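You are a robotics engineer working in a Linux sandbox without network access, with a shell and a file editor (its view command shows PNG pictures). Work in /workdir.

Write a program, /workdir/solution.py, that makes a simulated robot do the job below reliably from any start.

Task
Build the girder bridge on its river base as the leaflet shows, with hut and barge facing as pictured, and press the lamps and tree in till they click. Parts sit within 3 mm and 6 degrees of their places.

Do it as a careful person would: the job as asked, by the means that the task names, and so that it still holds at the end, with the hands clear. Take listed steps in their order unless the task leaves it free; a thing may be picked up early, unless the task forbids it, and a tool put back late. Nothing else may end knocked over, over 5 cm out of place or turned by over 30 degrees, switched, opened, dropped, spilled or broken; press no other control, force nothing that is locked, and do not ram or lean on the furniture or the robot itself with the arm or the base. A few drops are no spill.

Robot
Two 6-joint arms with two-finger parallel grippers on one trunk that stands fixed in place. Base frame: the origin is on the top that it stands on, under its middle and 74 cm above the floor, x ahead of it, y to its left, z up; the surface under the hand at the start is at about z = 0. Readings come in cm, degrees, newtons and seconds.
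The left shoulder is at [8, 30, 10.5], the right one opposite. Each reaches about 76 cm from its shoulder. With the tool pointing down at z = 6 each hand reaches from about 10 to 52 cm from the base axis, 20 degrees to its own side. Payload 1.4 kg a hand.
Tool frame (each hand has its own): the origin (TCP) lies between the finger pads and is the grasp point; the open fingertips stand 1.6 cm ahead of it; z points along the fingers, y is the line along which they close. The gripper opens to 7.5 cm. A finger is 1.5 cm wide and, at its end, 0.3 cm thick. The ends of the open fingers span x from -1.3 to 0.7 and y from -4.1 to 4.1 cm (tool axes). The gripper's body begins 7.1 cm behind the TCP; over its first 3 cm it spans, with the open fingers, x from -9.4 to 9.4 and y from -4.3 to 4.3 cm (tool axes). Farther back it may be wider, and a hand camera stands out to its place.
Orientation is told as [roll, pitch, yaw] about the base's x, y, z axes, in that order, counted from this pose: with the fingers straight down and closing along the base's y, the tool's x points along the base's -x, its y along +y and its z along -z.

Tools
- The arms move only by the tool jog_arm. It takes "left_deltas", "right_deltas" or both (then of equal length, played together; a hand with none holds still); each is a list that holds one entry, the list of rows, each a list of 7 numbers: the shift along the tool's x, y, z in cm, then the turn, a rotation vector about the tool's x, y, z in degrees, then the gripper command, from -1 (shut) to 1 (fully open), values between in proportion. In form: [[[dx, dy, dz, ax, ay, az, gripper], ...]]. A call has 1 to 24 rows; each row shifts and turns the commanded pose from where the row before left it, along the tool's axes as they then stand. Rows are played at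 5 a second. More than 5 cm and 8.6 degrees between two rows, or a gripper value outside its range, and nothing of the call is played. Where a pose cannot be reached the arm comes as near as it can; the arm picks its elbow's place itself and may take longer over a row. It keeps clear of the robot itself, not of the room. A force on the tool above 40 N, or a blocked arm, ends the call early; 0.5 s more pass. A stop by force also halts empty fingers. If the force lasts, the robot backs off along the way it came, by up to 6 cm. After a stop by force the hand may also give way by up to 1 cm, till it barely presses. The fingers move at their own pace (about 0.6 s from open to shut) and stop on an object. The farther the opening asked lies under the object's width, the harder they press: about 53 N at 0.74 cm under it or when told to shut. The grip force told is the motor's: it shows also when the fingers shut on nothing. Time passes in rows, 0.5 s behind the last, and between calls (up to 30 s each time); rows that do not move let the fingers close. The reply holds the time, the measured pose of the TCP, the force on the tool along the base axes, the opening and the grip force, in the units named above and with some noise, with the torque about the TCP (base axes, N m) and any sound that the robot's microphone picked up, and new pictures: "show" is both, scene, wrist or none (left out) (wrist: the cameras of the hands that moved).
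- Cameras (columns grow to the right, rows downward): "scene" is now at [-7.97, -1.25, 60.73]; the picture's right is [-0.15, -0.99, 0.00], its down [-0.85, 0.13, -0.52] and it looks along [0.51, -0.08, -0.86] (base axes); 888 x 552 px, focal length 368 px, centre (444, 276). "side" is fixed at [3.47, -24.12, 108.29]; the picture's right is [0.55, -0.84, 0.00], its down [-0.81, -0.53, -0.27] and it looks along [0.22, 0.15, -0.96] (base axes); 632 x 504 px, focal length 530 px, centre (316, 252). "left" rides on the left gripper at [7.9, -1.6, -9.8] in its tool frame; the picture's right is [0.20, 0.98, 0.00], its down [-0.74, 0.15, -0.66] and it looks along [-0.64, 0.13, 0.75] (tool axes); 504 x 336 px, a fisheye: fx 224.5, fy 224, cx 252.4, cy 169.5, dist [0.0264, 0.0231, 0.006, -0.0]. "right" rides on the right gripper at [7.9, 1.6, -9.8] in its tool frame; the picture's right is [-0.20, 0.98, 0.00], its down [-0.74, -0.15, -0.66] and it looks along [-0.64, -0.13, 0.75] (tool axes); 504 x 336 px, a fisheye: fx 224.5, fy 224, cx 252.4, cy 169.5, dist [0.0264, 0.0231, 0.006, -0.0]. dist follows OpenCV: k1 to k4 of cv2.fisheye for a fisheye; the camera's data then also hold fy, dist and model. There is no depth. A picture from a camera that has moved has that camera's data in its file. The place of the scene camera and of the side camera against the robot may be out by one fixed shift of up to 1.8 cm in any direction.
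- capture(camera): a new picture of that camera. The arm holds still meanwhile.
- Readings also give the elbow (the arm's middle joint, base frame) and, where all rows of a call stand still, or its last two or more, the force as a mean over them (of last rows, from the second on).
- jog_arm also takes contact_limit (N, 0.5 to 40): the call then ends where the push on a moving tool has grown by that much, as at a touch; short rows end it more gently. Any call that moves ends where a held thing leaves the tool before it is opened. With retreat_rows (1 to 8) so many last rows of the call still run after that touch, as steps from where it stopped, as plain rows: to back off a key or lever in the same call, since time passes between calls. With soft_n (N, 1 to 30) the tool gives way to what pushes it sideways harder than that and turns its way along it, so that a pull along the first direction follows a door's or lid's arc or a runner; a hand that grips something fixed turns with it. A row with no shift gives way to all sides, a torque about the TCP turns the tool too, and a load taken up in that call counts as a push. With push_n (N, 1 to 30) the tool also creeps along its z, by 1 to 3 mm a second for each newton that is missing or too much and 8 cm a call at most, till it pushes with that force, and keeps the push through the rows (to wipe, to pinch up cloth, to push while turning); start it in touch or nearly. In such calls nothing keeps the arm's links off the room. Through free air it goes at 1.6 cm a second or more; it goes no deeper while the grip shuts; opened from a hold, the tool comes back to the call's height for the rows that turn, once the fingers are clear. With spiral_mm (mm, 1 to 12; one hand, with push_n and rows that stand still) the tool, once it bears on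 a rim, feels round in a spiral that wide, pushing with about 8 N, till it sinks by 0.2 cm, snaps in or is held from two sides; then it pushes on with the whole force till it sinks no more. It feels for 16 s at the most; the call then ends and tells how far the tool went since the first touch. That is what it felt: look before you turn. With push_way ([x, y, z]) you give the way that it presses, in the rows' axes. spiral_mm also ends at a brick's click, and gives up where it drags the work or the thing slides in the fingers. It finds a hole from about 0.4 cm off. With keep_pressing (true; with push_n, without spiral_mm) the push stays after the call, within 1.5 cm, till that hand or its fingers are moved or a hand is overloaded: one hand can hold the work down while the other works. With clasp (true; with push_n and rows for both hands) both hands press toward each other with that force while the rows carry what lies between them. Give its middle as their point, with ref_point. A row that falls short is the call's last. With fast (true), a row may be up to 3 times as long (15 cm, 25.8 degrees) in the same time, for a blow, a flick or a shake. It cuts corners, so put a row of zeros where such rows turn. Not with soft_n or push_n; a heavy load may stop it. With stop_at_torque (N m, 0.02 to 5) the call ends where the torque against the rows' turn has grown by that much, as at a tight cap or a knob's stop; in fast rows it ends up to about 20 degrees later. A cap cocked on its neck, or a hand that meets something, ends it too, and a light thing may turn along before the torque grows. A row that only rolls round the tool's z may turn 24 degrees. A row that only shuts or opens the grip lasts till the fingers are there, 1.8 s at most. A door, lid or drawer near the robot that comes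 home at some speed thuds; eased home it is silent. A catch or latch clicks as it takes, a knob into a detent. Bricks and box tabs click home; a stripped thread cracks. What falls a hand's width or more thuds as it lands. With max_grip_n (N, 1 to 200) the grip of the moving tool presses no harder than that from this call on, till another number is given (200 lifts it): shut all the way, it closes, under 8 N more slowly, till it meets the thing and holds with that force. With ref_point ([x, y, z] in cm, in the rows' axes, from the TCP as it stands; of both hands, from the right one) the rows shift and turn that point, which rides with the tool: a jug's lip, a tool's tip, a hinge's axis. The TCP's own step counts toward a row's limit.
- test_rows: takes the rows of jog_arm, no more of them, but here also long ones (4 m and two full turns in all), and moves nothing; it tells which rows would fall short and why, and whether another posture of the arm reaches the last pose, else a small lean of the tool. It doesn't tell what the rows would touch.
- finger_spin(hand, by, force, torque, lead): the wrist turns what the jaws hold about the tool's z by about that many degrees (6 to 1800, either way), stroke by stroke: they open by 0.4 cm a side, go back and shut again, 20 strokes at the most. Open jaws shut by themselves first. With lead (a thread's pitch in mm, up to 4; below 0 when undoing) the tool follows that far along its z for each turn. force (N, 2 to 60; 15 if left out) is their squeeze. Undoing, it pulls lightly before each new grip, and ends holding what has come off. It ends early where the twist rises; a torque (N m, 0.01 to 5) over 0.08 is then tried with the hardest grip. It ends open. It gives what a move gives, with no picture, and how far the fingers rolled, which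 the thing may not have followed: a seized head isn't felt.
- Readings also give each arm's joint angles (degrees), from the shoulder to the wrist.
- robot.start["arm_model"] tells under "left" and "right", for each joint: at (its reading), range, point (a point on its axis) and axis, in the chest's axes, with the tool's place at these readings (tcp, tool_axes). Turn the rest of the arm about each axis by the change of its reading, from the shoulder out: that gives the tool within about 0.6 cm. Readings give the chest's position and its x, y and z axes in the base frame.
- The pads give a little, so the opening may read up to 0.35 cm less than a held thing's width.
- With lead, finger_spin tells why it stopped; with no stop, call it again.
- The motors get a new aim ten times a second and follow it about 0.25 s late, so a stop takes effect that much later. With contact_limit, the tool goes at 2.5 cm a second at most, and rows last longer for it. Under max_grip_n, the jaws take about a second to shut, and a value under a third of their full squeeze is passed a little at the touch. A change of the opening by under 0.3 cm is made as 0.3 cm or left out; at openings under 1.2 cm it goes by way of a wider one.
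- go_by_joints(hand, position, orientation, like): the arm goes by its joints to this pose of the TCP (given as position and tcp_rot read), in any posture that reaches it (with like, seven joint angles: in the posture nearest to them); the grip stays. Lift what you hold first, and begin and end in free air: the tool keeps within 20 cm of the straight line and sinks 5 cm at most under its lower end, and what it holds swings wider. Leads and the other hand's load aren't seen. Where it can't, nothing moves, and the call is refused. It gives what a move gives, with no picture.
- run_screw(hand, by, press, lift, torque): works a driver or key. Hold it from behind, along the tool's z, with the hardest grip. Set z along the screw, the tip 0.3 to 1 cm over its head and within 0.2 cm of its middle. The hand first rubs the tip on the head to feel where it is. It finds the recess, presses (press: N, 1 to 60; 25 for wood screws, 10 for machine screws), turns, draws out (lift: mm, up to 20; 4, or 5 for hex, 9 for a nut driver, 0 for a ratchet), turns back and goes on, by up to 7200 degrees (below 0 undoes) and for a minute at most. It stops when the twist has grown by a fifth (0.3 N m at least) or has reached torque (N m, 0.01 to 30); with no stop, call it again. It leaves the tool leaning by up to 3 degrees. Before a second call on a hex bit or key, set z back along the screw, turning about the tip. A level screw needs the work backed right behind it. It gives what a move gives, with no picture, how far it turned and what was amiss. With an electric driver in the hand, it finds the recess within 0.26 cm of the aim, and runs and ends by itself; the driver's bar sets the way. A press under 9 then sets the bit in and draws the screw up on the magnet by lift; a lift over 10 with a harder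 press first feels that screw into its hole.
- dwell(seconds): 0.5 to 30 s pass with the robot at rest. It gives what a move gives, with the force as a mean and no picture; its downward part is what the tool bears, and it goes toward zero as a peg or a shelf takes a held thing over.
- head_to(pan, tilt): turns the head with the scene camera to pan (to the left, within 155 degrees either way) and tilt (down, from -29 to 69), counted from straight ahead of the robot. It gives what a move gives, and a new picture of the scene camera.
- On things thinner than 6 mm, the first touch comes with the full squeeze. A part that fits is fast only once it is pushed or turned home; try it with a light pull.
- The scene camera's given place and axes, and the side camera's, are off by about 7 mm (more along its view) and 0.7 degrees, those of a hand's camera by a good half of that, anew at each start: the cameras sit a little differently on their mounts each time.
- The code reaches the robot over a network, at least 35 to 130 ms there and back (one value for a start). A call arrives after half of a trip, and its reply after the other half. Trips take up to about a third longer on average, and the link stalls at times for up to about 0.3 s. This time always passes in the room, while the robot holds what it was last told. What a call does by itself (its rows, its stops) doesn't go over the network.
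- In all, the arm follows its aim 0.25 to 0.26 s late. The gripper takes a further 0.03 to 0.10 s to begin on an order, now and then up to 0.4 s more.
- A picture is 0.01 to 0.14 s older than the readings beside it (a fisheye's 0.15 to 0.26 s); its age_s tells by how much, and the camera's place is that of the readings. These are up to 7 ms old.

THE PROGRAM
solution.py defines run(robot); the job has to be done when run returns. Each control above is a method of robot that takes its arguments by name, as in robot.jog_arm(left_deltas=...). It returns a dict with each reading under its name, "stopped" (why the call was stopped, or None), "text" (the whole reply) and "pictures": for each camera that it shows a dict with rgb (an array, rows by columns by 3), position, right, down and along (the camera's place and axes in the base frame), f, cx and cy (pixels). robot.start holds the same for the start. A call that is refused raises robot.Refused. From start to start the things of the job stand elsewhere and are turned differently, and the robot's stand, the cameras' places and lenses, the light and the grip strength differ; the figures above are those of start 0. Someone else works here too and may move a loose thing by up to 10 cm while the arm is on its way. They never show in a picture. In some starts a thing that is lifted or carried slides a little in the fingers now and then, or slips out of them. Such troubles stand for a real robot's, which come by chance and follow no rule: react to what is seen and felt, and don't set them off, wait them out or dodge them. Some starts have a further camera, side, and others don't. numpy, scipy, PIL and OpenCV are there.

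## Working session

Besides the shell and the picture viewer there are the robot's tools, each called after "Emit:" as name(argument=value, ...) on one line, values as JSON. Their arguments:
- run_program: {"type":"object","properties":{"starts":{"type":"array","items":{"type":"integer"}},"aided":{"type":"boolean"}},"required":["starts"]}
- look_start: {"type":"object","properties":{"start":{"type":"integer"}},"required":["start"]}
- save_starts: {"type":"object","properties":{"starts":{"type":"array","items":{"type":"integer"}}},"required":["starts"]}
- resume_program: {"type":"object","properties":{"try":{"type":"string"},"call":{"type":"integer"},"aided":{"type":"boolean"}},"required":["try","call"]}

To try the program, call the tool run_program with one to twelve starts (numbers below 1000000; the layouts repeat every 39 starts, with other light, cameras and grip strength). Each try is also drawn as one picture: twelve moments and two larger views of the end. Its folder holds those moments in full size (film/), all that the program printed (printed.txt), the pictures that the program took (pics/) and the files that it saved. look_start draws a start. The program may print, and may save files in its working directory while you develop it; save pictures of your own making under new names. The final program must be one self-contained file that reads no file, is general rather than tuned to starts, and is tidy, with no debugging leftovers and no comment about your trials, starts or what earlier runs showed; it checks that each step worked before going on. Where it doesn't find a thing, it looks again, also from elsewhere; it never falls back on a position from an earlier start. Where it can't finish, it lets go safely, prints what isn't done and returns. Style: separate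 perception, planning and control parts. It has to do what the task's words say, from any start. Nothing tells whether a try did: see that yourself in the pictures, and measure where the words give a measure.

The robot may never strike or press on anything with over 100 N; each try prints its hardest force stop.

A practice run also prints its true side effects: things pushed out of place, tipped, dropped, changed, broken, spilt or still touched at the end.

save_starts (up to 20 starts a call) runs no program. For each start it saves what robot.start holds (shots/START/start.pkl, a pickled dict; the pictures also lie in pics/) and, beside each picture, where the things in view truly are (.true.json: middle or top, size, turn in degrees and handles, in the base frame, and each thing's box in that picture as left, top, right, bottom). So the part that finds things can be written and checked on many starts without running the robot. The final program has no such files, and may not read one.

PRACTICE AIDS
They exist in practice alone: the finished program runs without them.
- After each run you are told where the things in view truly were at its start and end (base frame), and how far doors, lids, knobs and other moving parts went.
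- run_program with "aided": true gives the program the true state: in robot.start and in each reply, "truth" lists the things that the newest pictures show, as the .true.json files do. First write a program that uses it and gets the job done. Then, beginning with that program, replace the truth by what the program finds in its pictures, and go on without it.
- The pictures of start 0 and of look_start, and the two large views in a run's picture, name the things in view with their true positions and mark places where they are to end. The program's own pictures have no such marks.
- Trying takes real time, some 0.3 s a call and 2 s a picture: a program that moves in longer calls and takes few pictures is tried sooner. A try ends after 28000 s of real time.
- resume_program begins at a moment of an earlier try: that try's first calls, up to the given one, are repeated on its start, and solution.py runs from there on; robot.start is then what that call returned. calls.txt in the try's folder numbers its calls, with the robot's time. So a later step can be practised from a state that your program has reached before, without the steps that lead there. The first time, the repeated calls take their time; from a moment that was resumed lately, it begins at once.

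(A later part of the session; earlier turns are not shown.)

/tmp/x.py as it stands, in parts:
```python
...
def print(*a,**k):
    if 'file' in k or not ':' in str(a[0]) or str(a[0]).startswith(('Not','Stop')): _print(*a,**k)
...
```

Emit:
run_program(starts=[157,160,164,168,171,172,175,179,182,189,190,191])

```text
start 157: the program ran to its end; ended at 1375 s after 690 calls; force stops 1, the hardest at 42 N; side effects: none; picture: runs/015_start157/film.png
truly, at the start (base frame, cm): stone abutment middle [28.8, -41.2, 4.4], turned -172.0 degrees; pier footing middle [47.7, -30.0, 2.2], turned 107.0 degrees; brick pier middle [42.0, -19.8, 3.8], turned -168.0 degrees; stone abutment middle [34.2, -31.5, 5.3], turned 167.0 degrees; pier footing middle [56.4, -34.9, 1.3], turned 85.0 degrees; brick pier middle [23.3, -28.4, 3.8], turned -4.0 degrees; track deck middle [26.7, 20.0, 1.6], turned -87.0 degrees; straight girder middle [25.7, 40.2, 2.5], turned -90.0 degrees; straight girder middle [37.1, 40.2, 2.5], turned -90.0 degrees; track deck middle [26.7, 5.0, 1.6], turned -90.0 degrees; bowed girder middle [29.5, 40.2, 3.1], turned -90.0 degrees; bowed girder middle [40.9, 40.2, 3.1], turned -90.0 degrees; track deck middle [23.4, -13.6, 1.6], turned -160.0 degrees; straight girder middle [33.3, 40.2, 2.5], turned -90.0 degrees; straight girder middle [44.7, 40.2, 2.5], turned -90.0 degrees; lineside hut middle [15.5, 13.0, 2.1], turned -161.0 degrees
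truly, at the end (base frame, cm): stone abutment middle [44.9, -12.3, 6.3], turned 90.0 degrees; pier footing middle [44.9, -0.5, 3.2], turned 90.0 degrees; brick pier middle [44.9, -0.5, 6.6], turned -90.0 degrees; stone abutment middle [44.9, 22.3, 6.3], turned -90.0 degrees; pier footing middle [44.9, 10.5, 3.2], turned 90.0 degrees; brick pier middle [44.9, 10.5, 6.6], turned 90.0 degrees; track deck middle [44.9, 4.9, 9.3], turned 90.0 degrees; straight girder middle [42.5, 16.0, 10.4], turned 90.0 degrees; straight girder middle [47.2, 15.9, 10.4], turned -90.0 degrees; track deck middle [44.9, -6.0, 9.3], turned -89.0 degrees; bowed girder middle [47.2, 5.0, 11.0], turned -90.0 degrees; bowed girder middle [42.5, 4.9, 11.0], turned -90.0 degrees; track deck middle [44.8, 16.0, 9.3], turned 90.0 degrees; straight girder middle [47.2, -5.9, 10.4], turned 91.0 degrees; straight girder middle [42.5, -6.0, 10.4], turned -89.0 degrees; lineside hut middle [37.6, 21.5, 4.0], turned -90.0 degrees
The bridge is built.

start 160: the program ran to its end; ended at 1611 s after 863 calls; force stops 0; side effects: none; picture: runs/015_start160/film.png
truly, at the start (base frame, cm): stone abutment middle [20.2, -55.2, 4.8], turned 136.0 degrees; pier footing middle [29.7, -37.6, 2.2], turned -149.0 degrees; stone abutment middle [48.8, -49.9, 5.3], turned -117.0 degrees; pier footing middle [34.0, -56.3, 1.3], turned 65.0 degrees; brick pier middle [51.9, -40.5, 3.8], turned 175.0 degrees; track deck middle [26.7, 5.0, 1.6], turned -87.0 degrees; straight girder middle [25.7, 25.2, 2.5], turned -90.0 degrees; straight girder middle [37.1, 25.2, 2.5], turned -90.0 degrees; track deck middle [24.1, -6.0, 1.6], turned 167.0 degrees; bowed girder middle [29.5,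 25.2, 3.1], turned -90.0 degrees; bowed girder middle [40.9, 25.2, 3.1], turned -90.0 degrees; track deck middle [26.8, -28.3, 1.6], turned 162.0 degrees; straight girder middle [33.3, 25.2, 2.5], turned -90.0 degrees; straight girder middle [44.7, 25.2, 2.5], turned -90.0 degrees; lineside hut middle [10.5, -2.1, 2.1], turned -100.0 degrees; coal barge middle [50.7, 29.5, 2.4], turned -177.0 degrees
truly, at the end (base frame, cm): stone abutment middle [44.9, 7.3, 6.3], turned -90.0 degrees; pier footing middle [44.9, -4.5, 3.2], turned -90.0 degrees; brick pier middle [44.9, -15.5, 6.6], turned -90.0 degrees; stone abutment middle [44.8, -27.3, 6.3], turned 90.0 degrees; pier footing middle [44.9, -15.5, 3.2], turned -90.0 degrees; brick pier middle [44.9, -4.5, 6.6], turned -90.0 degrees; track deck middle [44.9, -21.0, 9.3], turned 90.0 degrees; straight girder middle [47.3, 1.0, 10.4], turned -90.0 degrees; straight girder middle [42.6, 1.0, 10.4], turned -90.0 degrees; track deck middle [44.9, 1.0, 9.3], turned -90.0 degrees; bowed girder middle [47.3, -10.0, 11.0], turned -90.0 degrees; bowed girder middle [42.6, -10.1, 11.0], turned -90.0 degrees; track deck middle [45.0, -10.1, 9.3], turned 90.0 degrees; straight girder middle [47.2, -21.0, 10.4], turned -90.0 degrees; straight girder middle [42.5, -21.0, 10.4], turned -90.0 degrees; lineside hut middle [37.6, 6.5, 4.0], turned -90.0 degrees
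The bridge is built.

start 164: the program ran to its end; ended at 1318 s after 667 calls; force stops 0; side effects: none; picture: runs/015_start164/film.png
truly, at the start (base frame, cm): stone abutment middle [18.2, -19.2, 4.8], turned 101.0 degrees; pier footing middle [62.3, -14.2, 1.3], turned 170.0 degrees; brick pier middle [27.1, -31.7, 2.9], turned -75.0 degrees; stone abutment middle [28.0, 5.2, 5.3], turned 73.0 degrees; pier footing middle [45.3, -16.1, 2.2], turned 104.0 degrees; brick pier middle [29.9, -5.4, 3.8], turned 26.0 degrees; track deck middle [18.0, 37.7, 1.2], turned 173.0 degrees; straight girder middle [25.7, 50.2, 2.5], turned -90.0 degrees; straight girder middle [37.1, 50.2, 2.5], turned -90.0 degrees; track deck middle [11.2, 15.5, 0.7], turned -114.0 degrees; bowed girder middle [29.5, 50.2, 3.1], turned -90.0 degrees; bowed girder middle [40.9, 50.2, 3.1], turned -90.0 degrees; track deck middle [13.3, -0.9, 0.7], turned -101.0 degrees; straight girder middle [33.3, 50.2, 2.5], turned -90.0 degrees; straight girder middle [44.7, 50.2, 2.5], turned -90.0 degrees; lineside hut middle [43.5, 65.4, 2.1], turned 8.0 degrees
truly, at the end (base frame, cm): stone abutment middle [44.8, -2.3, 6.3], turned 90.0 degrees; pier footing middle [44.9, 9.5, 3.2], turned -90.0 degrees; brick pier middle [44.9, 9.5, 6.6], turned -90.0 degrees; stone abutment middle [44.8, 32.3, 6.3], turned -90.0 degrees; pier footing middle [44.9, 20.5, 3.2], turned 90.0 degrees; brick pier middle [44.8, 20.5, 6.6], turned 90.0 degrees; track deck middle [44.8, 3.9, 9.3], turned -90.0 degrees; straight girder middle [47.1, 3.9, 10.4], turned -90.0 degrees; straight girder middle [42.5, 3.9, 10.4], turned 90.0 degrees; track deck middle [44.8, 26.0, 9.3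], turned 90.0 degrees; bowed girder middle [47.2, 14.9, 11.0], turned -90.0 degrees; bowed girder middle [42.5, 14.9, 11.0], turned -90.0 degrees; track deck middle [44.8, 15.0, 9.3], turned 90.0 degrees; straight girder middle [47.1, 26.0, 10.4], turned -90.0 degrees; straight girder middle [42.5, 26.0, 10.4], turned -90.0 degrees; lineside hut middle [37.6, 31.5, 4.0], turned -90.0 degrees
The bridge is built.

start 168: the program ran to its end; ended at 1271 s after 674 calls; force stops 0; side effects: none; picture: runs/015_start168/film.png
truly, at the start (base frame, cm): stone abutment middle [41.6, -40.6, 4.4], turned -84.0 degrees; pier footing middle [34.7, -20.6, 2.2], turned -105.0 degrees; brick pier middle [47.7, -18.8, 3.8], turned -122.0 degrees; stone abutment middle [51.2, -36.1, 5.3], turned -51.0 degrees; pier footing middle [25.2, -21.9, 2.2], turned -18.0 degrees; brick pier middle [22.9, -42.1, 2.4], turned -17.0 degrees; track deck middle [21.5, 19.3, 1.6], turned -121.0 degrees; straight girder middle [25.7, 40.2, 2.5], turned -90.0 degrees; straight girder middle [37.1, 40.2, 2.5], turned -90.0 degrees; track deck middle [26.7, 5.0, 1.6], turned -90.0 degrees; bowed girder middle [29.5, 40.2, 3.1], turned -90.0 degrees; bowed girder middle [40.9, 40.2, 3.1], turned -90.0 degrees; track deck middle [15.9, -14.1, 0.7], turned -89.0 degrees; straight girder middle [33.3, 40.2, 2.5], turned -90.0 degrees; straight girder middle [44.7, 40.2, 2.5], turned -90.0 degrees; lineside hut middle [31.4, 55.8, 2.1], turned 30.0 degrees
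truly, at the end (base frame, cm): stone abutment middle [44.9, 22.3, 6.3], turned -90.0 degrees; pier footing middle [44.9, -0.5, 3.2], turned -90.0 degrees; brick pier middle [44.9, -0.6, 6.6], turned -90.0 degrees; stone abutment middle [44.9, -12.3, 6.3], turned 90.0 degrees; pier footing middle [44.9, 10.5, 3.2], turned 90.0 degrees; brick pier middle [44.9, 10.4, 6.6], turned 90.0 degrees; track deck middle [44.9, 5.0, 9.3], turned 90.0 degrees; straight girder middle [42.5, -6.1, 10.4], turned 90.0 degrees; straight girder middle [47.3, -6.1, 10.4], turned 90.0 degrees; track deck middle [44.9, 15.9, 9.3], turned 90.0 degrees; bowed girder middle [47.2, 4.9, 11.0], turned -91.0 degrees; bowed girder middle [42.5, 5.0, 11.0], turned 89.0 degrees; track deck middle [44.9, -6.1, 9.3], turned 90.0 degrees; straight girder middle [42.6, 16.0, 10.4], turned -90.0 degrees; straight girder middle [47.2, 16.0, 10.4], turned 91.0 degrees; lineside hut middle [37.6, 21.5, 4.0], turned -90.0 degrees
The bridge is built.

start 171: the program ran to its end; ended at 2013 s after 1072 calls; force stops 0; side effects: none; picture: runs/015_start171/film.png
truly, at the start (base frame, cm): stone abutment middle [61.6, -22.0, 4.4], turned -44.0 degrees; pier footing middle [51.7, -33.4, 2.2], turned 86.0 degrees; brick pier middle [42.5, -29.9, 3.8], turned -39.0 degrees; stone abutment middle [37.8, -40.8, 4.7], turned 156.0 degrees; pier footing middle [25.2, -32.9, 2.2], turned 19.0 degrees; brick pier middle [12.6, -18.2, 2.9], turned 46.0 degrees; track deck middle [19.5, 20.4, 1.4], turned 27.0 degrees; straight girder middle [25.7, 40.2, 2.5], turned -90.0 degrees; straight girder middle [37.1, 40.2, 2.5], turned -90.0 degrees; track deck middle [26.1, 1.3, 1.6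], turned -162.0 degrees; bowed girder middle [29.5, 40.2, 3.1], turned -90.0 degrees; bowed girder middle [40.9, 40.2, 3.1], turned -90.0 degrees; track deck middle [26.7, -10.0, 1.6], turned -93.0 degrees; straight girder middle [33.3, 40.2, 2.5], turned -90.0 degrees; straight girder middle [44.7, 40.2, 2.5], turned -90.0 degrees; lineside hut middle [17.5, 42.0, 1.8], turned -17.0 degrees
truly, at the end (base frame, cm): stone abutment middle [45.0, -12.3, 6.3], turned 90.0 degrees; pier footing middle [45.0, -0.5, 3.2], turned 91.0 degrees; brick pier middle [45.0, -0.5, 6.6], turned -89.0 degrees; stone abutment middle [44.9, 22.3, 6.3], turned -90.0 degrees; pier footing middle [45.0, 10.5, 3.2], turned 90.0 degrees; brick pier middle [45.0, 10.5, 6.6], turned 90.0 degrees; track deck middle [44.9, 16.0, 9.3], turned 91.0 degrees; straight girder middle [47.2, 16.0, 10.4], turned -90.0 degrees; straight girder middle [47.3, -6.1, 10.4], turned -90.0 degrees; track deck middle [45.0, 4.9, 9.3], turned -90.0 degrees; bowed girder middle [42.6, 4.9, 11.0], turned 90.0 degrees; bowed girder middle [47.3, 4.9, 11.0], turned 90.0 degrees; track deck middle [45.0, -6.1, 9.3], turned 90.0 degrees; straight girder middle [42.5, 15.9, 10.4], turned -89.0 degrees; straight girder middle [42.7, -6.0, 10.4], turned -90.0 degrees; lineside hut middle [37.6, 21.5, 4.0], turned -89.0 degrees
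The bridge is built.

start 172: the program ran to its end; ended at 1394 s after 696 calls; force stops 0; side effects: none; picture: runs/015_start172/film.png
truly, at the start (base frame, cm): stone abutment middle [18.6, -11.5, 4.9], turned -76.0 degrees; pier footing middle [35.9, -13.4, 2.2], turned 68.0 degrees; brick pier middle [60.5, -2.3, 2.9], turned -140.0 degrees; stone abutment middle [48.8, -16.6, 5.3], turned 45.0 degrees; pier footing middle [40.2, -20.2, 1.3], turned 6.0 degrees; brick pier middle [21.9, -20.8, 2.9], turned 9.0 degrees; track deck middle [17.7, 45.7, 1.2], turned -121.0 degrees; straight girder middle [25.7, 60.2, 2.5], turned -90.0 degrees; straight girder middle [37.1, 60.2, 2.5], turned -90.0 degrees; track deck middle [26.4, 28.4, 1.6], turned 170.0 degrees; bowed girder middle [29.5, 60.2, 3.1], turned -90.0 degrees; bowed girder middle [40.9, 60.2, 3.1], turned -90.0 degrees; track deck middle [18.8, -0.8, 1.2], turned -101.0 degrees; straight girder middle [33.3, 60.2, 2.5], turned -90.0 degrees; straight girder middle [44.7, 60.2, 2.5], turned -90.0 degrees; lineside hut middle [56.0, 52.5, 1.3], turned -79.0 degrees
truly, at the end (base frame, cm): stone abutment middle [44.8, 42.3, 6.3], turned -90.0 degrees; pier footing middle [44.9, 30.5, 3.2], turned 90.0 degrees; brick pier middle [44.9, 19.5, 6.6], turned -90.0 degrees; stone abutment middle [44.9, 7.7, 6.3], turned 90.0 degrees; pier footing middle [44.9, 19.5, 3.2], turned 90.0 degrees; brick pier middle [44.9, 30.5, 6.6], turned 90.0 degrees; track deck middle [44.9, 14.0, 9.3], turned -90.0 degrees; straight girder middle [42.6, 14.0, 10.4], turned -90.0 degrees; straight girder middle [42.6, 36.0, 10.4], turned 90.0 degrees; track deck middle [44.9, 25.0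, 9.3], turned -90.0 degrees; bowed girder middle [47.3, 25.0, 11.0], turned -90.0 degrees; bowed girder middle [42.6, 24.9, 11.0], turned 90.0 degrees; track deck middle [44.9, 36.1, 9.3], turned -90.0 degrees; straight girder middle [47.2, 36.1, 10.4], turned 90.0 degrees; straight girder middle [47.3, 14.0, 10.4], turned 90.0 degrees; lineside hut middle [37.5, 41.5, 4.0], turned -90.0 degrees
The bridge is built.

start 175: the program ran to its end; ended at 1599 s after 805 calls; force stops 0; side effects: none; picture: runs/015_start175/film.png
truly, at the start (base frame, cm): stone abutment middle [26.1, -5.7, 4.4], turned -149.0 degrees; pier footing middle [45.1, -3.1, 2.0], turned 151.0 degrees; brick pier middle [16.9, -5.5, 2.9], turned 134.0 degrees; stone abutment middle [28.5, 13.0, 5.3], turned 146.0 degrees; pier footing middle [27.3, 3.8, 2.2], turned -7.0 degrees; brick pier middle [35.4, -6.2, 2.9], turned 75.0 degrees; track deck middle [3.3, 52.3, 0.7], turned 81.0 degrees; straight girder middle [20.7, 75.2, 2.5], turned -90.0 degrees; straight girder middle [32.1, 75.2, 2.5], turned -90.0 degrees; track deck middle [9.6, 10.4, 0.7], turned 110.0 degrees; bowed girder middle [24.5, 75.2, 3.1], turned -90.0 degrees; bowed girder middle [35.9, 75.2, 3.1], turned -90.0 degrees; track deck middle [41.4, 12.3, 1.6], turned 155.0 degrees; straight girder middle [28.3, 75.2, 2.5], turned -90.0 degrees; straight girder middle [39.7, 75.2, 2.5], turned -90.0 degrees; lineside hut middle [25.6, 85.9, 2.1], turned -104.0 degrees
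truly, at the end (base frame, cm): stone abutment middle [39.9, 57.3, 6.3], turned -90.0 degrees; pier footing middle [39.9, 45.6, 3.2], turned -90.0 degrees; brick pier middle [39.9, 45.6, 6.6], turned -90.0 degrees; stone abutment middle [39.9, 22.7, 6.3], turned 90.0 degrees; pier footing middle [39.8, 34.6, 3.2], turned 90.0 degrees; brick pier middle [39.8, 34.6, 6.6], turned 90.0 degrees; track deck middle [39.8, 29.0, 9.3], turned 90.0 degrees; straight girder middle [42.2, 51.0, 10.4], turned -90.0 degrees; straight girder middle [42.2, 29.1, 10.4], turned 90.0 degrees; track deck middle [39.9, 40.2, 9.3], turned 90.0 degrees; bowed girder middle [42.2, 40.2, 11.0], turned -91.0 degrees; bowed girder middle [37.6, 40.2, 11.0], turned -91.0 degrees; track deck middle [39.9, 51.1, 9.3], turned -90.0 degrees; straight girder middle [37.6, 51.1, 10.4], turned -90.0 degrees; straight girder middle [37.5, 29.0, 10.4], turned 90.0 degrees; lineside hut middle [32.6, 56.5, 4.0], turned -90.0 degrees
The bridge is built.

start 179: the program ran to its end; ended at 1531 s after 761 calls; force stops 0; side effects: none; picture: runs/015_start179/film.png
truly, at the start (base frame, cm): stone abutment middle [55.8, -0.4, 4.4], turned -58.0 degrees; pier footing middle [42.4, -0.2, 2.2], turned 49.0 degrees; brick pier middle [27.4, -19.3, 2.9], turned -151.0 degrees; stone abutment middle [44.3, -23.9, 2.9], turned 60.0 degrees; pier footing middle [24.5, -9.2, 2.2], turned 16.0 degrees; brick pier middle [9.6, 8.8, 2.9], turned 133.0 degrees; track deck middle [16.2, 54.7, 1.1], turned 130.0 degrees; straight girder middle [25.7, 60.2, 2.5], turned -90.0 degrees; straight girder middle [37.1, 60.2, 2.5], turned -90.0 degrees; track deck middle [26.7, 25.0,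 1.6], turned -90.0 degrees; bowed girder middle [29.5, 60.2, 3.1], turned -90.0 degrees; bowed girder middle [40.9, 60.2, 3.1], turned -90.0 degrees; track deck middle [23.3, 9.2, 1.6], turned 126.0 degrees; straight girder middle [33.3, 60.2, 2.5], turned -90.0 degrees; straight girder middle [44.7, 60.2, 2.5], turned -90.0 degrees; lineside hut middle [54.6, 62.2, 1.3], turned -55.0 degrees
truly, at the end (base frame, cm): stone abutment middle [44.9, 7.8, 6.3], turned 90.0 degrees; pier footing middle [44.9, 19.5, 3.2], turned 90.0 degrees; brick pier middle [44.9, 19.5, 6.6], turned -90.0 degrees; stone abutment middle [44.9, 42.4, 6.3], turned -90.0 degrees; pier footing middle [44.9, 30.6, 3.2], turned -89.0 degrees; brick pier middle [44.9, 30.5, 6.6], turned -89.0 degrees; track deck middle [44.8, 36.0, 9.3], turned -90.0 degrees; straight girder middle [47.2, 36.0, 10.4], turned 90.0 degrees; straight girder middle [42.6, 14.1, 10.4], turned -90.0 degrees; track deck middle [44.9, 25.0, 9.3], turned 90.0 degrees; bowed girder middle [47.2, 25.0, 11.0], turned 90.0 degrees; bowed girder middle [42.5, 25.0, 11.0], turned 90.0 degrees; track deck middle [44.9, 14.1, 9.3], turned -90.0 degrees; straight girder middle [42.5, 36.0, 10.4], turned 90.0 degrees; straight girder middle [47.3, 14.0, 10.4], turned 90.0 degrees; lineside hut middle [37.6, 41.5, 4.0], turned -90.0 degrees
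The bridge is built.

start 182: the program ran to its end; ended at 1317 s after 639 calls; force stops 0; side effects: none; picture: runs/015_start182/film.png
truly, at the start (base frame, cm): stone abutment middle [27.4, 8.5, 5.3], turned -19.0 degrees; pier footing middle [63.2, -3.3, 1.3], turned -22.0 degrees; brick pier middle [18.2, -11.0, 2.9], turned -88.0 degrees; stone abutment middle [48.5, -14.1, 5.3], turned 108.0 degrees; pier footing middle [18.8, -4.5, 1.8], turned 93.0 degrees; brick pier middle [19.9, -23.1, 2.9], turned -85.0 degrees; track deck middle [18.6, 53.8, 1.3], turned 64.0 degrees; straight girder middle [25.7, 60.2, 2.5], turned -90.0 degrees; straight girder middle [37.1, 60.2, 2.5], turned -90.0 degrees; track deck middle [18.9, 38.5, 1.3], turned 73.0 degrees; bowed girder middle [29.5, 60.2, 3.1], turned -90.0 degrees; bowed girder middle [40.9, 60.2, 3.1], turned -90.0 degrees; track deck middle [14.0, 5.7, 0.7], turned -63.0 degrees; straight girder middle [33.3, 60.2, 2.5], turned -90.0 degrees; straight girder middle [44.7, 60.2, 2.5], turned -90.0 degrees; lineside hut middle [64.2, 54.6, 2.1], turned 11.0 degrees
truly, at the end (base frame, cm): stone abutment middle [44.8, 42.3, 6.3], turned -90.0 degrees; pier footing middle [44.9, 19.5, 3.2], turned 90.0 degrees; brick pier middle [44.8, 30.5, 6.6], turned -90.0 degrees; stone abutment middle [44.8, 7.7, 6.3], turned 90.0 degrees; pier footing middle [44.8, 30.5, 3.2], turned -90.0 degrees; brick pier middle [44.8, 19.5, 6.6], turned -90.0 degrees; track deck middle [44.8, 25.0, 9.3], turned 90.0 degrees; straight girder middle [42.4, 36.0, 10.4], turned 90.0 degrees; straight girder middle [42.5, 14.0, 10.4], turned -90.0 degrees; track deck middle [44.8, 36.1, 9.3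], turned -90.0 degrees; bowed girder middle [47.2, 25.1, 11.0], turned -90.0 degrees; bowed girder middle [42.5, 25.0, 11.0], turned 90.0 degrees; track deck middle [44.8, 14.0, 9.3], turned 90.0 degrees; straight girder middle [47.1, 36.1, 10.4], turned 90.0 degrees; straight girder middle [47.1, 13.9, 10.4], turned 90.0 degrees; lineside hut middle [37.5, 41.5, 4.0], turned -89.0 degrees
The bridge is built.

start 189: the program ran to its end; ended at 1240 s after 620 calls; force stops 0; side effects: none; picture: runs/015_start189/film.png
truly, at the start (base frame, cm): stone abutment middle [16.0, -6.0, 2.2], turned -177.0 degrees; pier footing middle [32.5, -3.6, 2.2], turned -36.0 degrees; brick pier middle [16.0, 8.9, 2.9], turned 105.0 degrees; stone abutment middle [63.7, -1.9, 4.4], turned 117.0 degrees; pier footing middle [43.2, -19.6, 1.8], turned 164.0 degrees; brick pier middle [51.2, -13.1, 3.8], turned -144.0 degrees; track deck middle [23.7, 38.2, 1.6], turned -159.0 degrees; straight girder middle [25.7, 60.2, 2.5], turned -90.0 degrees; straight girder middle [37.1, 60.2, 2.5], turned -90.0 degrees; track deck middle [26.7, 25.0, 1.6], turned -90.0 degrees; bowed girder middle [29.5, 60.2, 3.1], turned -90.0 degrees; bowed girder middle [40.9, 60.2, 3.1], turned -90.0 degrees; track deck middle [27.7, 7.2, 1.6], turned -75.0 degrees; straight girder middle [33.3, 60.2, 2.5], turned -90.0 degrees; straight girder middle [44.7, 60.2, 2.5], turned -90.0 degrees; lineside hut middle [11.2, 53.4, 2.1], turned 94.0 degrees
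truly, at the end (base frame, cm): stone abutment middle [44.8, 42.3, 6.3], turned -90.0 degrees; pier footing middle [44.8, 30.5, 3.2], turned 91.0 degrees; brick pier middle [44.8, 30.5, 6.6], turned 91.0 degrees; stone abutment middle [44.8, 7.7, 6.3], turned 90.0 degrees; pier footing middle [44.9, 19.5, 3.2], turned 90.0 degrees; brick pier middle [44.8, 19.5, 6.6], turned -90.0 degrees; track deck middle [44.8, 36.0, 9.3], turned 90.0 degrees; straight girder middle [47.1, 36.0, 10.4], turned 90.0 degrees; straight girder middle [47.2, 14.1, 10.4], turned 90.0 degrees; track deck middle [44.8, 14.0, 9.3], turned 90.0 degrees; bowed girder middle [47.2, 25.0, 11.0], turned -89.0 degrees; bowed girder middle [42.5, 25.0, 11.0], turned 91.0 degrees; track deck middle [44.8, 25.0, 9.3], turned 91.0 degrees; straight girder middle [42.4, 36.1, 10.4], turned 90.0 degrees; straight girder middle [42.5, 14.1, 10.4], turned 90.0 degrees; lineside hut middle [37.6, 41.5, 4.0], turned -90.0 degrees
Not done: tree

start 190: the program ran to its end; ended at 1380 s after 721 calls; force stops 0; side effects: none; picture: runs/015_start190/film.png
truly, at the start (base frame, cm): stone abutment middle [42.9, -32.9, 5.3], turned 176.0 degrees; pier footing middle [26.9, -39.0, 2.2], turned -98.0 degrees; brick pier middle [27.8, -46.4, 3.8], turned -56.0 degrees; stone abutment middle [63.1, -35.7, 4.4], turned -24.0 degrees; pier footing middle [18.9, -45.1, 1.3], turned 1.0 degrees; brick pier middle [36.6, -51.1, 2.9], turned -4.0 degrees; track deck middle [17.8, 15.7, 1.2], turned 134.0 degrees; straight girder middle [25.7, 30.2, 2.5], turned -90.0 degrees; straight girder middle [37.1, 30.2, 2.5], turned -90.0 degrees; track deck middle [11.2, 1.1, 0.7], turned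 -69.0 degrees; bowed girder middle [29.5, 30.2, 3.1], turned -90.0 degrees; bowed girder middle [40.9, 30.2, 3.1], turned -90.0 degrees; track deck middle [22.5, -22.7, 1.6], turned 22.0 degrees; straight girder middle [33.3, 30.2, 2.5], turned -90.0 degrees; straight girder middle [44.7, 30.2, 2.5], turned -90.0 degrees; lineside hut middle [57.1, 21.3, 1.8], turned 154.0 degrees
truly, at the end (base frame, cm): stone abutment middle [44.8, 12.3, 6.3], turned -90.0 degrees; pier footing middle [44.9, 0.5, 3.2], turned -90.0 degrees; brick pier middle [44.9, -10.5, 6.6], turned -90.0 degrees; stone abutment middle [44.9, -22.3, 6.3], turned 90.0 degrees; pier footing middle [44.9, -10.5, 3.2], turned 90.0 degrees; brick pier middle [44.9, 0.5, 6.6], turned 90.0 degrees; track deck middle [44.8, 6.0, 9.3], turned -90.0 degrees; straight girder middle [47.3, -16.0, 10.4], turned -90.0 degrees; straight girder middle [42.6, -16.0, 10.4], turned 90.0 degrees; track deck middle [44.9, -16.0, 9.3], turned -90.0 degrees; bowed girder middle [42.6, -4.9, 11.0], turned -89.0 degrees; bowed girder middle [47.3, -5.0, 11.0], turned -90.0 degrees; track deck middle [44.9, -5.0, 9.3], turned -90.0 degrees; straight girder middle [42.5, 6.0, 10.4], turned -90.0 degrees; straight girder middle [47.2, 6.0, 10.4], turned 90.0 degrees; lineside hut middle [37.5, 11.5, 4.0], turned -89.0 degrees
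The bridge is built.

start 191: the program ran to its end; ended at 2836 s after 1127 calls; force stops 0; side effects: none; picture: runs/015_start191/film.png
truly, at the start (base frame, cm): stone abutment middle [42.2, -60.5, 4.8], turned 137.0 degrees; pier footing middle [18.9, -44.3, 1.8], turned 87.0 degrees; brick pier middle [22.9, -60.7, 2.9], turned -128.0 degrees; stone abutment middle [21.4, -32.7, 5.3], turned 26.0 degrees; pier footing middle [44.5, -50.7, 2.2], turned 54.0 degrees; brick pier middle [33.2, -60.4, 1.2], turned 81.0 degrees; track deck middle [12.3, -4.9, 0.7], turned -59.0 degrees; straight girder middle [25.7, 20.2, 2.5], turned -90.0 degrees; straight girder middle [37.1, 20.2, 2.5], turned -90.0 degrees; track deck middle [27.8, -19.0, 1.6], turned -104.0 degrees; bowed girder middle [29.5, 20.2, 3.1], turned -90.0 degrees; bowed girder middle [40.9, 20.2, 3.1], turned -90.0 degrees; track deck middle [57.0, -48.8, 0.7], turned 97.0 degrees; straight girder middle [33.3, 20.2, 2.5], turned -90.0 degrees; straight girder middle [44.7, 20.2, 2.5], turned -90.0 degrees; lineside hut middle [21.1, 24.1, 3.0], turned 74.0 degrees
truly, at the end (base frame, cm): stone abutment middle [44.8, 2.4, 6.3], turned -90.0 degrees; pier footing middle [44.8, -20.3, 3.2], turned -90.0 degrees; brick pier middle [44.8, -9.3, 6.6], turned -90.0 degrees; stone abutment middle [44.8, -32.2, 6.3], turned 90.0 degrees; pier footing middle [44.8, -9.4, 3.2], turned 90.0 degrees; brick pier middle [44.9, -20.3, 6.6], turned 90.0 degrees; track deck middle [44.8, -14.8, 9.3], turned -90.0 degrees; straight girder middle [47.1, -3.8, 10.4], turned -91.0 degrees; straight girder middle [47.2, -25.8, 10.4], turned -90.0 degrees; track deck middle [44.8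, -3.8, 9.4], turned -91.0 degrees; bowed girder middle [47.2, -14.7, 11.0], turned -90.0 degrees; bowed girder middle [42.5, -14.3, 11.5], turned -89.0 degrees; track deck middle [44.8, -25.8, 9.3], turned -90.0 degrees; straight girder middle [42.4, -3.7, 10.4], turned -90.0 degrees; straight girder middle [42.4, -25.9, 10.4], turned -90.0 degrees; lineside hut middle [21.1, 24.1, 3.0], turned 74.0 degrees
Not done: front middle bowed girder, barge, hut, left lamp, right lamp, tree
```

```bash
cd /workdir; cat dev/pd.py; python dev/pd.py 015 157 160 164 168 171 172 175 179 182 189 190 191 | cut -c1-1500
```

```text
"""condensed events: only seats with setbacks"""
import sys,re
for a in sys.argv[2:]:
    L=[l.strip() for l in open('/workdir/runs/%s_start%s/log.txt'%(sys.argv[1],a)) if l.startswith('PLAN') or 'SETBACK' in l];print('==',a)
    out=[]
    for i,l in enumerate(L):
        if l.startswith('PLAN') and all(x.startswith('PLAN') for x in L[max(i-1,0):i+2]): continue
        if 'left the fingers' in l and 'forced' in L[i-1]: continue
        l=re.sub(r'\[(.*?)\]',lambda m:'[%s]'%','.join('%.0f'%float(x) for x in m[1].split()),l) if 'PLAN' in l or 'forced' in l else l
        l=re.sub(r' girder|the |SETBACK ','',l).replace('straight','str').replace('PLAN ','\n');l=re.sub(r'\b(\w+) \1\b',r'\1',l);l=re.sub(r'\(t(\d+) w([\d.]+)\)',r'\1/\2',l);l=re.sub(r'forced drop \w+','DROP',l)
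        out.append(l[:150] if l[0]=='\n' else '!'+l[:44])
    print(*out)
== 157

rear middle bowed [-1,35,4] t5 1.4 l25/0.7 l30/0.7 t=850 !stopped in row 4 (left hand): force on tool  
rear middle bowed [-12,35,4] t5 1.4 l26/0.7 l30/0.7 t=879 !bowed is not where it was 
rear middle bowed [-12,35,3] t0 2.0 l30/0.7 l30/0.7 t=901
== 160

hut [-32,8,2] t1 4.2 l1/2.7 l0/2.7 t=1272 !hut is not where it was 
hut [-34,1,2] t1 3.4 l21/3.7 l20/3.7 t=1318
== 164

left abutment [-14,-10,5] t0 0.4 l0/5.6 l0/5.6 t=276 !abutment has left fingers 
left abutment [-14,-10,5] t0 0.7 l20/5.6 l20/5.6 t=314 
right deck [-24,23,1] t6 9.8 l4/5.8 l10/5.8 t=627 !a pose is out of reach 
right deck [3,-10,13] t17 14.5 held l*57/6.0 r*40/1.4 r*59/1.4 l*57/5.8 l20/5.8 t=678 !deck has slid in fingers 
right deck [-16,-21,16] t68 14.5 held l*45/6.0 r*41/1.4 r*64/1.4 l*52/5.8 l20/5.8 t=692
== 168

front right str [-16,35,2] t1 4.6 l20/0.7 l20/0.7 t=774 !str does not go in 
front right str [0,-11,13] t4 6.6 held l20/0.8 t=879
== 171

front right str [3,35,2] t2 6.5 l18/0.7 l21/0.7 t=889 !a pose is out of reach !a pose is out of reach 
front right str [0,-11,12] t6 9.9 held l20/0.8 t=933 
barge [19,37,2] t1 11.5 l30/2.2 l30/2.2 r10/2.2 r10/2.2 t=1134 !barge is not where it was 
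barge [19,38,1] t1 14.6 l31/2.2 l30/2.2 r10/2.2 r10/2.2 t=1155 
right lamp [-16,26,4] t0 4.4 l10/1.4 l10/1.4 t=1374 !lamp is not where it was 
right lamp [-16,26,5] t1 3.7 l39/1.4 l40/1.4 t=1400 !lamp does not go in 
right lamp [-5,-11,11] t0 8.3 held l40/1.4 t=1483 !lamp does not go in 
right lamp [-5,-11,11] t0 12.3 held l40/1.4 t=1544 !lamp does not go in 
right lamp [-30,3,0] t92 12.8 l2/1.4 l*66/1.4 r*44/0.8 r10/0.8 t=1642 !lamp is not where it was 
right lamp [-30,3,0] t93 12.8 l3/1.4 l*63/1.4 r*38/0.8 r10/0.8 t=1678 
tree [21,28,4] t0 2.1 l40/3.2 l40/3.2 t=1787 !tree does not go in 
tree [-5,-17,11] t1 5.1 held l41/3.0 t=1903
== 172

left footing [-6,-38,2] t1 2.6 l20/5.6 l20/5.6 t=238 !footing does not come up 
left footing [-6,-38,2] t0 2.8 l20/3.0 l20/3.0 t=269 
right pier [18,-27,3] t0 12.7 l41/2.8 l40/2.8 t=552 !pier has slid in fingers 
right pier [19,-27,5] t2 3.7 held l40/2.9 t=571
== 175

left footing [-10,-36,2] t1 2.4 l10/3.0 l10/3.0 t=229 !footing is not where it was 
left footing [8,-43,2] t13 3.9 l25/5.6 l30/5.6 t=253 
left deck [-28,-30,1] t1 2.7 l20/5.8 l20/5.8 t=536 !deck is not where it was 
left deck [4,-28,2] t1 3.4 l10/5.8 l10/5.8 t=559 
middle deck [-34,12,0] t0 3.3 l0/5.8 l0/5.8 t=603 !deck does not come up !there is no free way !there is no free way !there is no free way !there is no free way !there is no free way 
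middle deck [-29,-22,1] t1 3.5 l19/5.8 l20/5.8 t=666 !deck does not come up !there is no free way !there is no free way 
middle deck [-28,-23,4] t21 1.9 l9/5.8 l30/5.8 t=721 !deck does not come up 
middle deck [-28,-23,4] t20 5.5 l10/5.8 l30/5.8 t=772 !deck is not where it was 
middle deck [-28,-24,1] t1 4.9 l30/5.8 l30/5.8 t=796 !deck does not come up 
middle deck [-28,-24,1] t1 3.0 l1/5.8 l0/5.8 t=822 !deck has slid in fingers 
middle deck [-28,-26,5] t22 1.7 held l20/5.9 t=837 
right deck [-34,12,1] t2 5.6 l2/5.8 l0/5.8 t=861 !deck is not where it was 
right deck [-34,12,1] t0 3.2 l0/5.8 l0/5.8 t=889
== 179

left deck [-26,30,1] t5 3.9 l17/5.8 l20/5.8 t=542 !deck is not where it was 
left deck [-32,38,1] t0 3.7 l20/5.8 l20/5.8 t=586 
hut [13,37,1] t86 13.2 l34/3.4 l33/3.4 l37/3.7 l50/3.7 t=1169 !a pose is out of reach 
hut [12,38,1] t87 15.8 l43/3.7 l43/3.7 l37/3.7 l50/3.7 t=1203 !hut has slid in fingers 
hut [-16,-18,7] t89 14.1 held l44/3.8 l27/3.7 l60/3.7 t=1238
== 182

right footing [21,-28,1] t2 14.2 r52/3.0 r50/3.0 l10/5.6 l10/5.6 t=318 !row 1 steps farther than a row can; nothing  
right footing [21,-28,2] t1 14.4 r49/3.0 r50/3.0 l10/5.6 l10/5.6 t=355
== 189

right lamp [-16,26,5] t0 1.7 l0/1.4 l0/1.4 t=1138 !there is no way to bring part there !there is no way to bring part there !there is no way to bring part there !there is no way to bring part there !there is no way to bring part there !there is no way to bring part there
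== 190

middle deck [-20,-18,2] t1 3.6 r20/5.8 r20/5.8 t=534 !deck has slid in fingers 
middle deck [3,0,15] t1 4.7 held r21/5.9 t=567 
right deck [-31,6,1] t1 5.9 r1/5.8 r0/5.8 t=592 !out of reach 
right deck [-31,6,1] t1 8.6 r1/5.8 r0/5.8 t=613 !deck has slid in fingers 
right deck [-30,7,7] t0 0.8 held r0/6.0 t=631
== 191

left abutment [0,-46,5] t9 1.3 r25/5.6 r30/5.6 t=274 !abutment has slid in fingers 
left abutment [3,17,10] t2 3.5 held r27/5.8 t=307 
right pier [-9,-45,1] t83 12.9 r8/4.2 r7/4.2 l23/5.0 l60/5.0 t=412 !fingers have not closed well on pier 
right pier [-9,-46,1] t82 13.4 r2/5.0 r3/5.0 l23/5.0 l60/5.0 t=440 !pier is not clearly seen in hand 
right pier [3,-6,12] t1 8.1 held l62/5.1 t=527 !pier is not clearly seen in hand 
right pier [3,-5,11] t0 10.7 held l61/5.1 r10/2.8 r10/2.8 t=537 
front middle bowed [-1,35,3] t0 6.5 r41/0.7 r40/0.7 t=1087 !bowed does not go in 
front middle bowed [1,-0,16] t1 5.9 held r41/0.8 t=1207 !bowed does not go in 
front middle bowed [0,0,16] t1 9.7 held r41/0.8 t=1311 !bowed does not rest where it was put !part is not to be found !part is not to be found !part is not to be found !cap !cap
```

```bash
cd /workdir; ls runs/015_start157/film; cat > dev/ends.py <<'P'
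"""crops of the base in the last film frames: ends.py RUN"""
from rl import *
import json,os
ims=[]
for d in sorted(glob.glob('/workdir/runs/%s_start*'%sys.argv[1])):
    f=sorted(glob.glob(d+'/film/*'));print(d[-3:],[os.path.basename(x) for x in f][-3:],cv2.imread(f[-1]).shape);break
P
cd dev; python ends.py 015
```

```text
00_0s.png
01_57s.png
02_142s.png
03_218s.png
04_335s.png
05_484s.png
06_645s.png
07_745s.png
08_850s.png
09_984s.png
10_1152s.png
11_1375s.png
157 ['09_984s.png', '10_1152s.png', '11_1375s.png'] (400, 640, 3)
```

View /workdir/runs/015_start189/film.png

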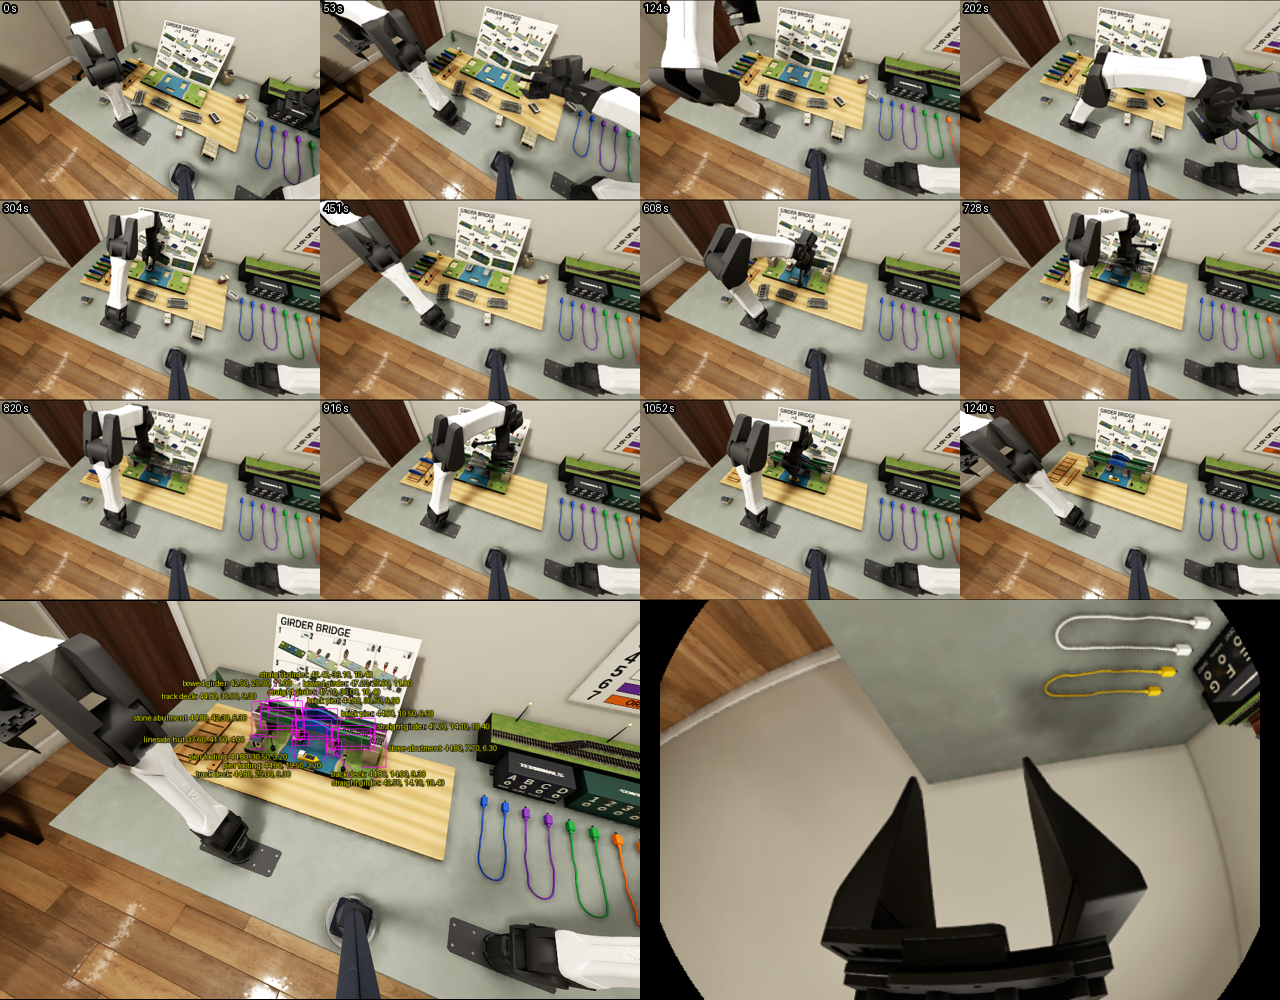

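```bash
cd /workdir; grep -E "tre" runs/015_start189/log.txt | grep -E "FOUND|APPR" | head -4; sed -n 262,325p src/g_plan.py; cat dev/t65.py | head -40
```

```text
  FOUND tree [18.  44.8  4.2] t0 q0.72
  APPRAISE 1 tre -> tree [18.  44.7  4.3] t0 trust 0.79 lead 2.23
  APPRAISE 1 tre -> tree [17.9 44.6  4.4] t1 trust 0.80 lead 4.04
  APPRAISE 1 tre -> tree [17.9 44.7  4.5] t0 trust 0.79 lead 3.78
                     cost + 0.035 * lean ** 2 + 0.3 * abs(roll) + 0.2 * abs(spin), spare + 1.2 * bool(roll or spin))
                    for twin in kind.symmetries for lean in leans for roll, spin in skews]
        self.rests, self.leans, self.skews, self.extra, self.spares = (np.array(column) for column in zip(*variants))
        self.costs = self.examined = None
        self.stances = {}

    def tools(self, variants, grasps):
        return self.rests[variants] @ self.leans[variants] @ grasps @ self.skews[variants]


class Stance:
    """How an arm takes a part that rests in a pose, or leaves it there.

    reach is the tool's pose against the resting part, grasp that against the held part, and away the way that the
    open hand goes back.
    """

    def __init__(self, arm, rest, tool, grasp, width, gap, away, in_air=False):
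        self.arm, self.rest, self.tool, self.reach, self.grasp = arm, rest, tool, inverse(rest) @ tool, grasp
        self.width, self.gap, self.away, self.in_air = width, gap, away, in_air


def posture_costs(arm, tools):
    """How awkward tool poses are for an arm; infinite where it cannot take them."""
    joints = arm.joints_for(tools)
    leeway = arm.leeway(joints) / DEG
    overlook = tools[:, 2, :3] @ unit(arm.mount[:3, 3])
    costs = (0.2 + (np.maximum(12.5 - leeway, 0) / 9) ** 2 + 1.5 * (1 + tools[:, 2, 2])
             + 5 * np.maximum(0.45 - overlook, 0) + 0.3 * joints[:, 4] ** 2)
    return np.where(leeway > 1.5, costs, np.inf)


class Transfer:
    """Finds the cheapest chain of stances that brings a part to one of the goal poses.

    The graph has a node for each stop (a pose in which the part rests) and for each hold (an arm with a grasp).
    Stops link the holds that work there, and holds of different arms are linked by hand-overs in the air.
    Links are first priced by the arm's posture alone and examined only when the cheapest route uses them.
    """

    HANDOVER, PASSING_SPARE, BATCH = 7.0, 2.0, 32

    def __init__(self, world, part, goals, stopovers=(), skew=False, handovers=False, shunned=()):
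        self.world, self.part, self.goals = world, part, list(range(1, len(goals) + 1))
        self.spaces = {arm: Space(world.obstacles([arm, part], parked=True)) for arm in world.arms}
        self.itself = Space([(part.kind.shape, np.eye(4), 0.0)])
        self.grasps, self.widths, self.grasp_costs = grasps_of(part.kind)
        holder = world.holder(part)
        if holder:
            self.grasps = np.concatenate([self.grasps, [inverse(holder.hold)]])
            self.widths, self.grasp_costs = np.append(self.widths, holder.gap + 0.2), np.append(self.grasp_costs, 0)
        self.count, self.twins = len(self.grasps), part.kind.symmetries[::6 if part.kind.round else 1]
        self.stops = [Stop(part.kind, part.pose, skew=skew), *goals, *stopovers]
        for stop in self.stops:
            stop.costs = np.hstack([self._estimate(stop, arm, shunned) for arm in world.arms])
            stop.examined = np.zeros(stop.costs.shape, bool)
        if holder:
            self.stops[0].costs[:], self.stops[0].examined[:] = np.inf, True
            self.stops[0].costs[0, (world.arms.index(holder) + 1) * self.count - 1] = 0.1
        self.passes, self.meetings = self._estimate_passes() if handovers else np.zeros((0, 0, 1)), {}
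        self.cost, self.chain = self._solve()

    def _estimate(self, stop, arm, shunned):
        corners = apply(self.grasps, np.vstack([lattice((-9.5, 0), (-4.3, 4.3), [-7]), arm.mount[:3, 3]]))
"""why a drop case fails + top view"""
from t66 import *
np.set_printoptions(precision=1)
def name_of(w,o):
    return [n for n in 'LEAFLET TABLE ROOM BOARD BASE RACKS'.split() if globals()[n] is o[0]]+[k.name for k in KINDS if k.shape is o[0]]
def why(w,p,n=2):
  g=Stop(p.kind,p.pose,skew=True);G,W,C=grasps_of(p.kind)
  for a in w.arms:
    sp=Space(w.obstacles([a,p],parked=True));I=lattice(range(len(g.rests)),range(len(G))).astype(int);T=g.tools(I[:,0],G[I[:,1]])
    J=a.joints_for(T);lee=a.leeway(J)/DEG;ok=np.flatnonzero((lee>-8)&(T[:,2,2]<-.3))
    if not len(ok): continue
    F=a.frames(J[ok],W[I[ok,1]]+g.spares[I[ok,0]]);room=np.concatenate([arm_room(sp,F[i:i+200]) for i in range(0,len(F),200)])
    for k in np.argsort(-np.minimum(lee[ok]-1.5,room*6))[:n]:
        i=ok[k];ob=min(w.obstacles([a,p],parked=True),key=lambda o:Space([o]).clearance(arm_probe(),F[[k]],2)[0])
        print(' ',a.hand[0],'n%d lee %.1f room %.2f t%.0f'%(((lee[ok]>1.5)&(room>.03)).sum(),lee[i],room[k],np.degrees(np.arccos(-T[i,2,2]))),apply(G[I[i,1]],FINGERTIP),*name_of(w,ob))
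def top(w,p,s=9,R=13):
    im=np.full((2*R*s,2*R*s,3),255,np.uint8);c=p.centre[:2]
    for S,P in w.bodies(w.arms):
        E=apply(P,S.edges)[...,:2]-c;E=(R-E[...,::-1])*s
        cv2.polylines(im,list(E.round().astype(np.int32)),False,(0,0,255) if P is p.pose else (90,90,90),1,cv2.LINE_AA)
    return im
if __name__=='__main__':
  ims=[]
  for n in sys.argv[1].split(","):
    w,s,p=case(n[:4],int(n[4:]));im=top(w,p);cv2.putText(im,str(n),(4,16),0,.6,(255,0,0),2);ims.append(im)
    if len(sys.argv)>2: print(n,p.kind.name,p.centre,p.pose[2,:3]);why(w,p,int(sys.argv[2]))
  while len(ims)%5: ims.append(ims[0]*0+255)
  cv2.imwrite('/workdir/v/a.png',np.vstack([np.hstack(ims[i:i+5]) for i in range(0,len(ims),5)]))
```

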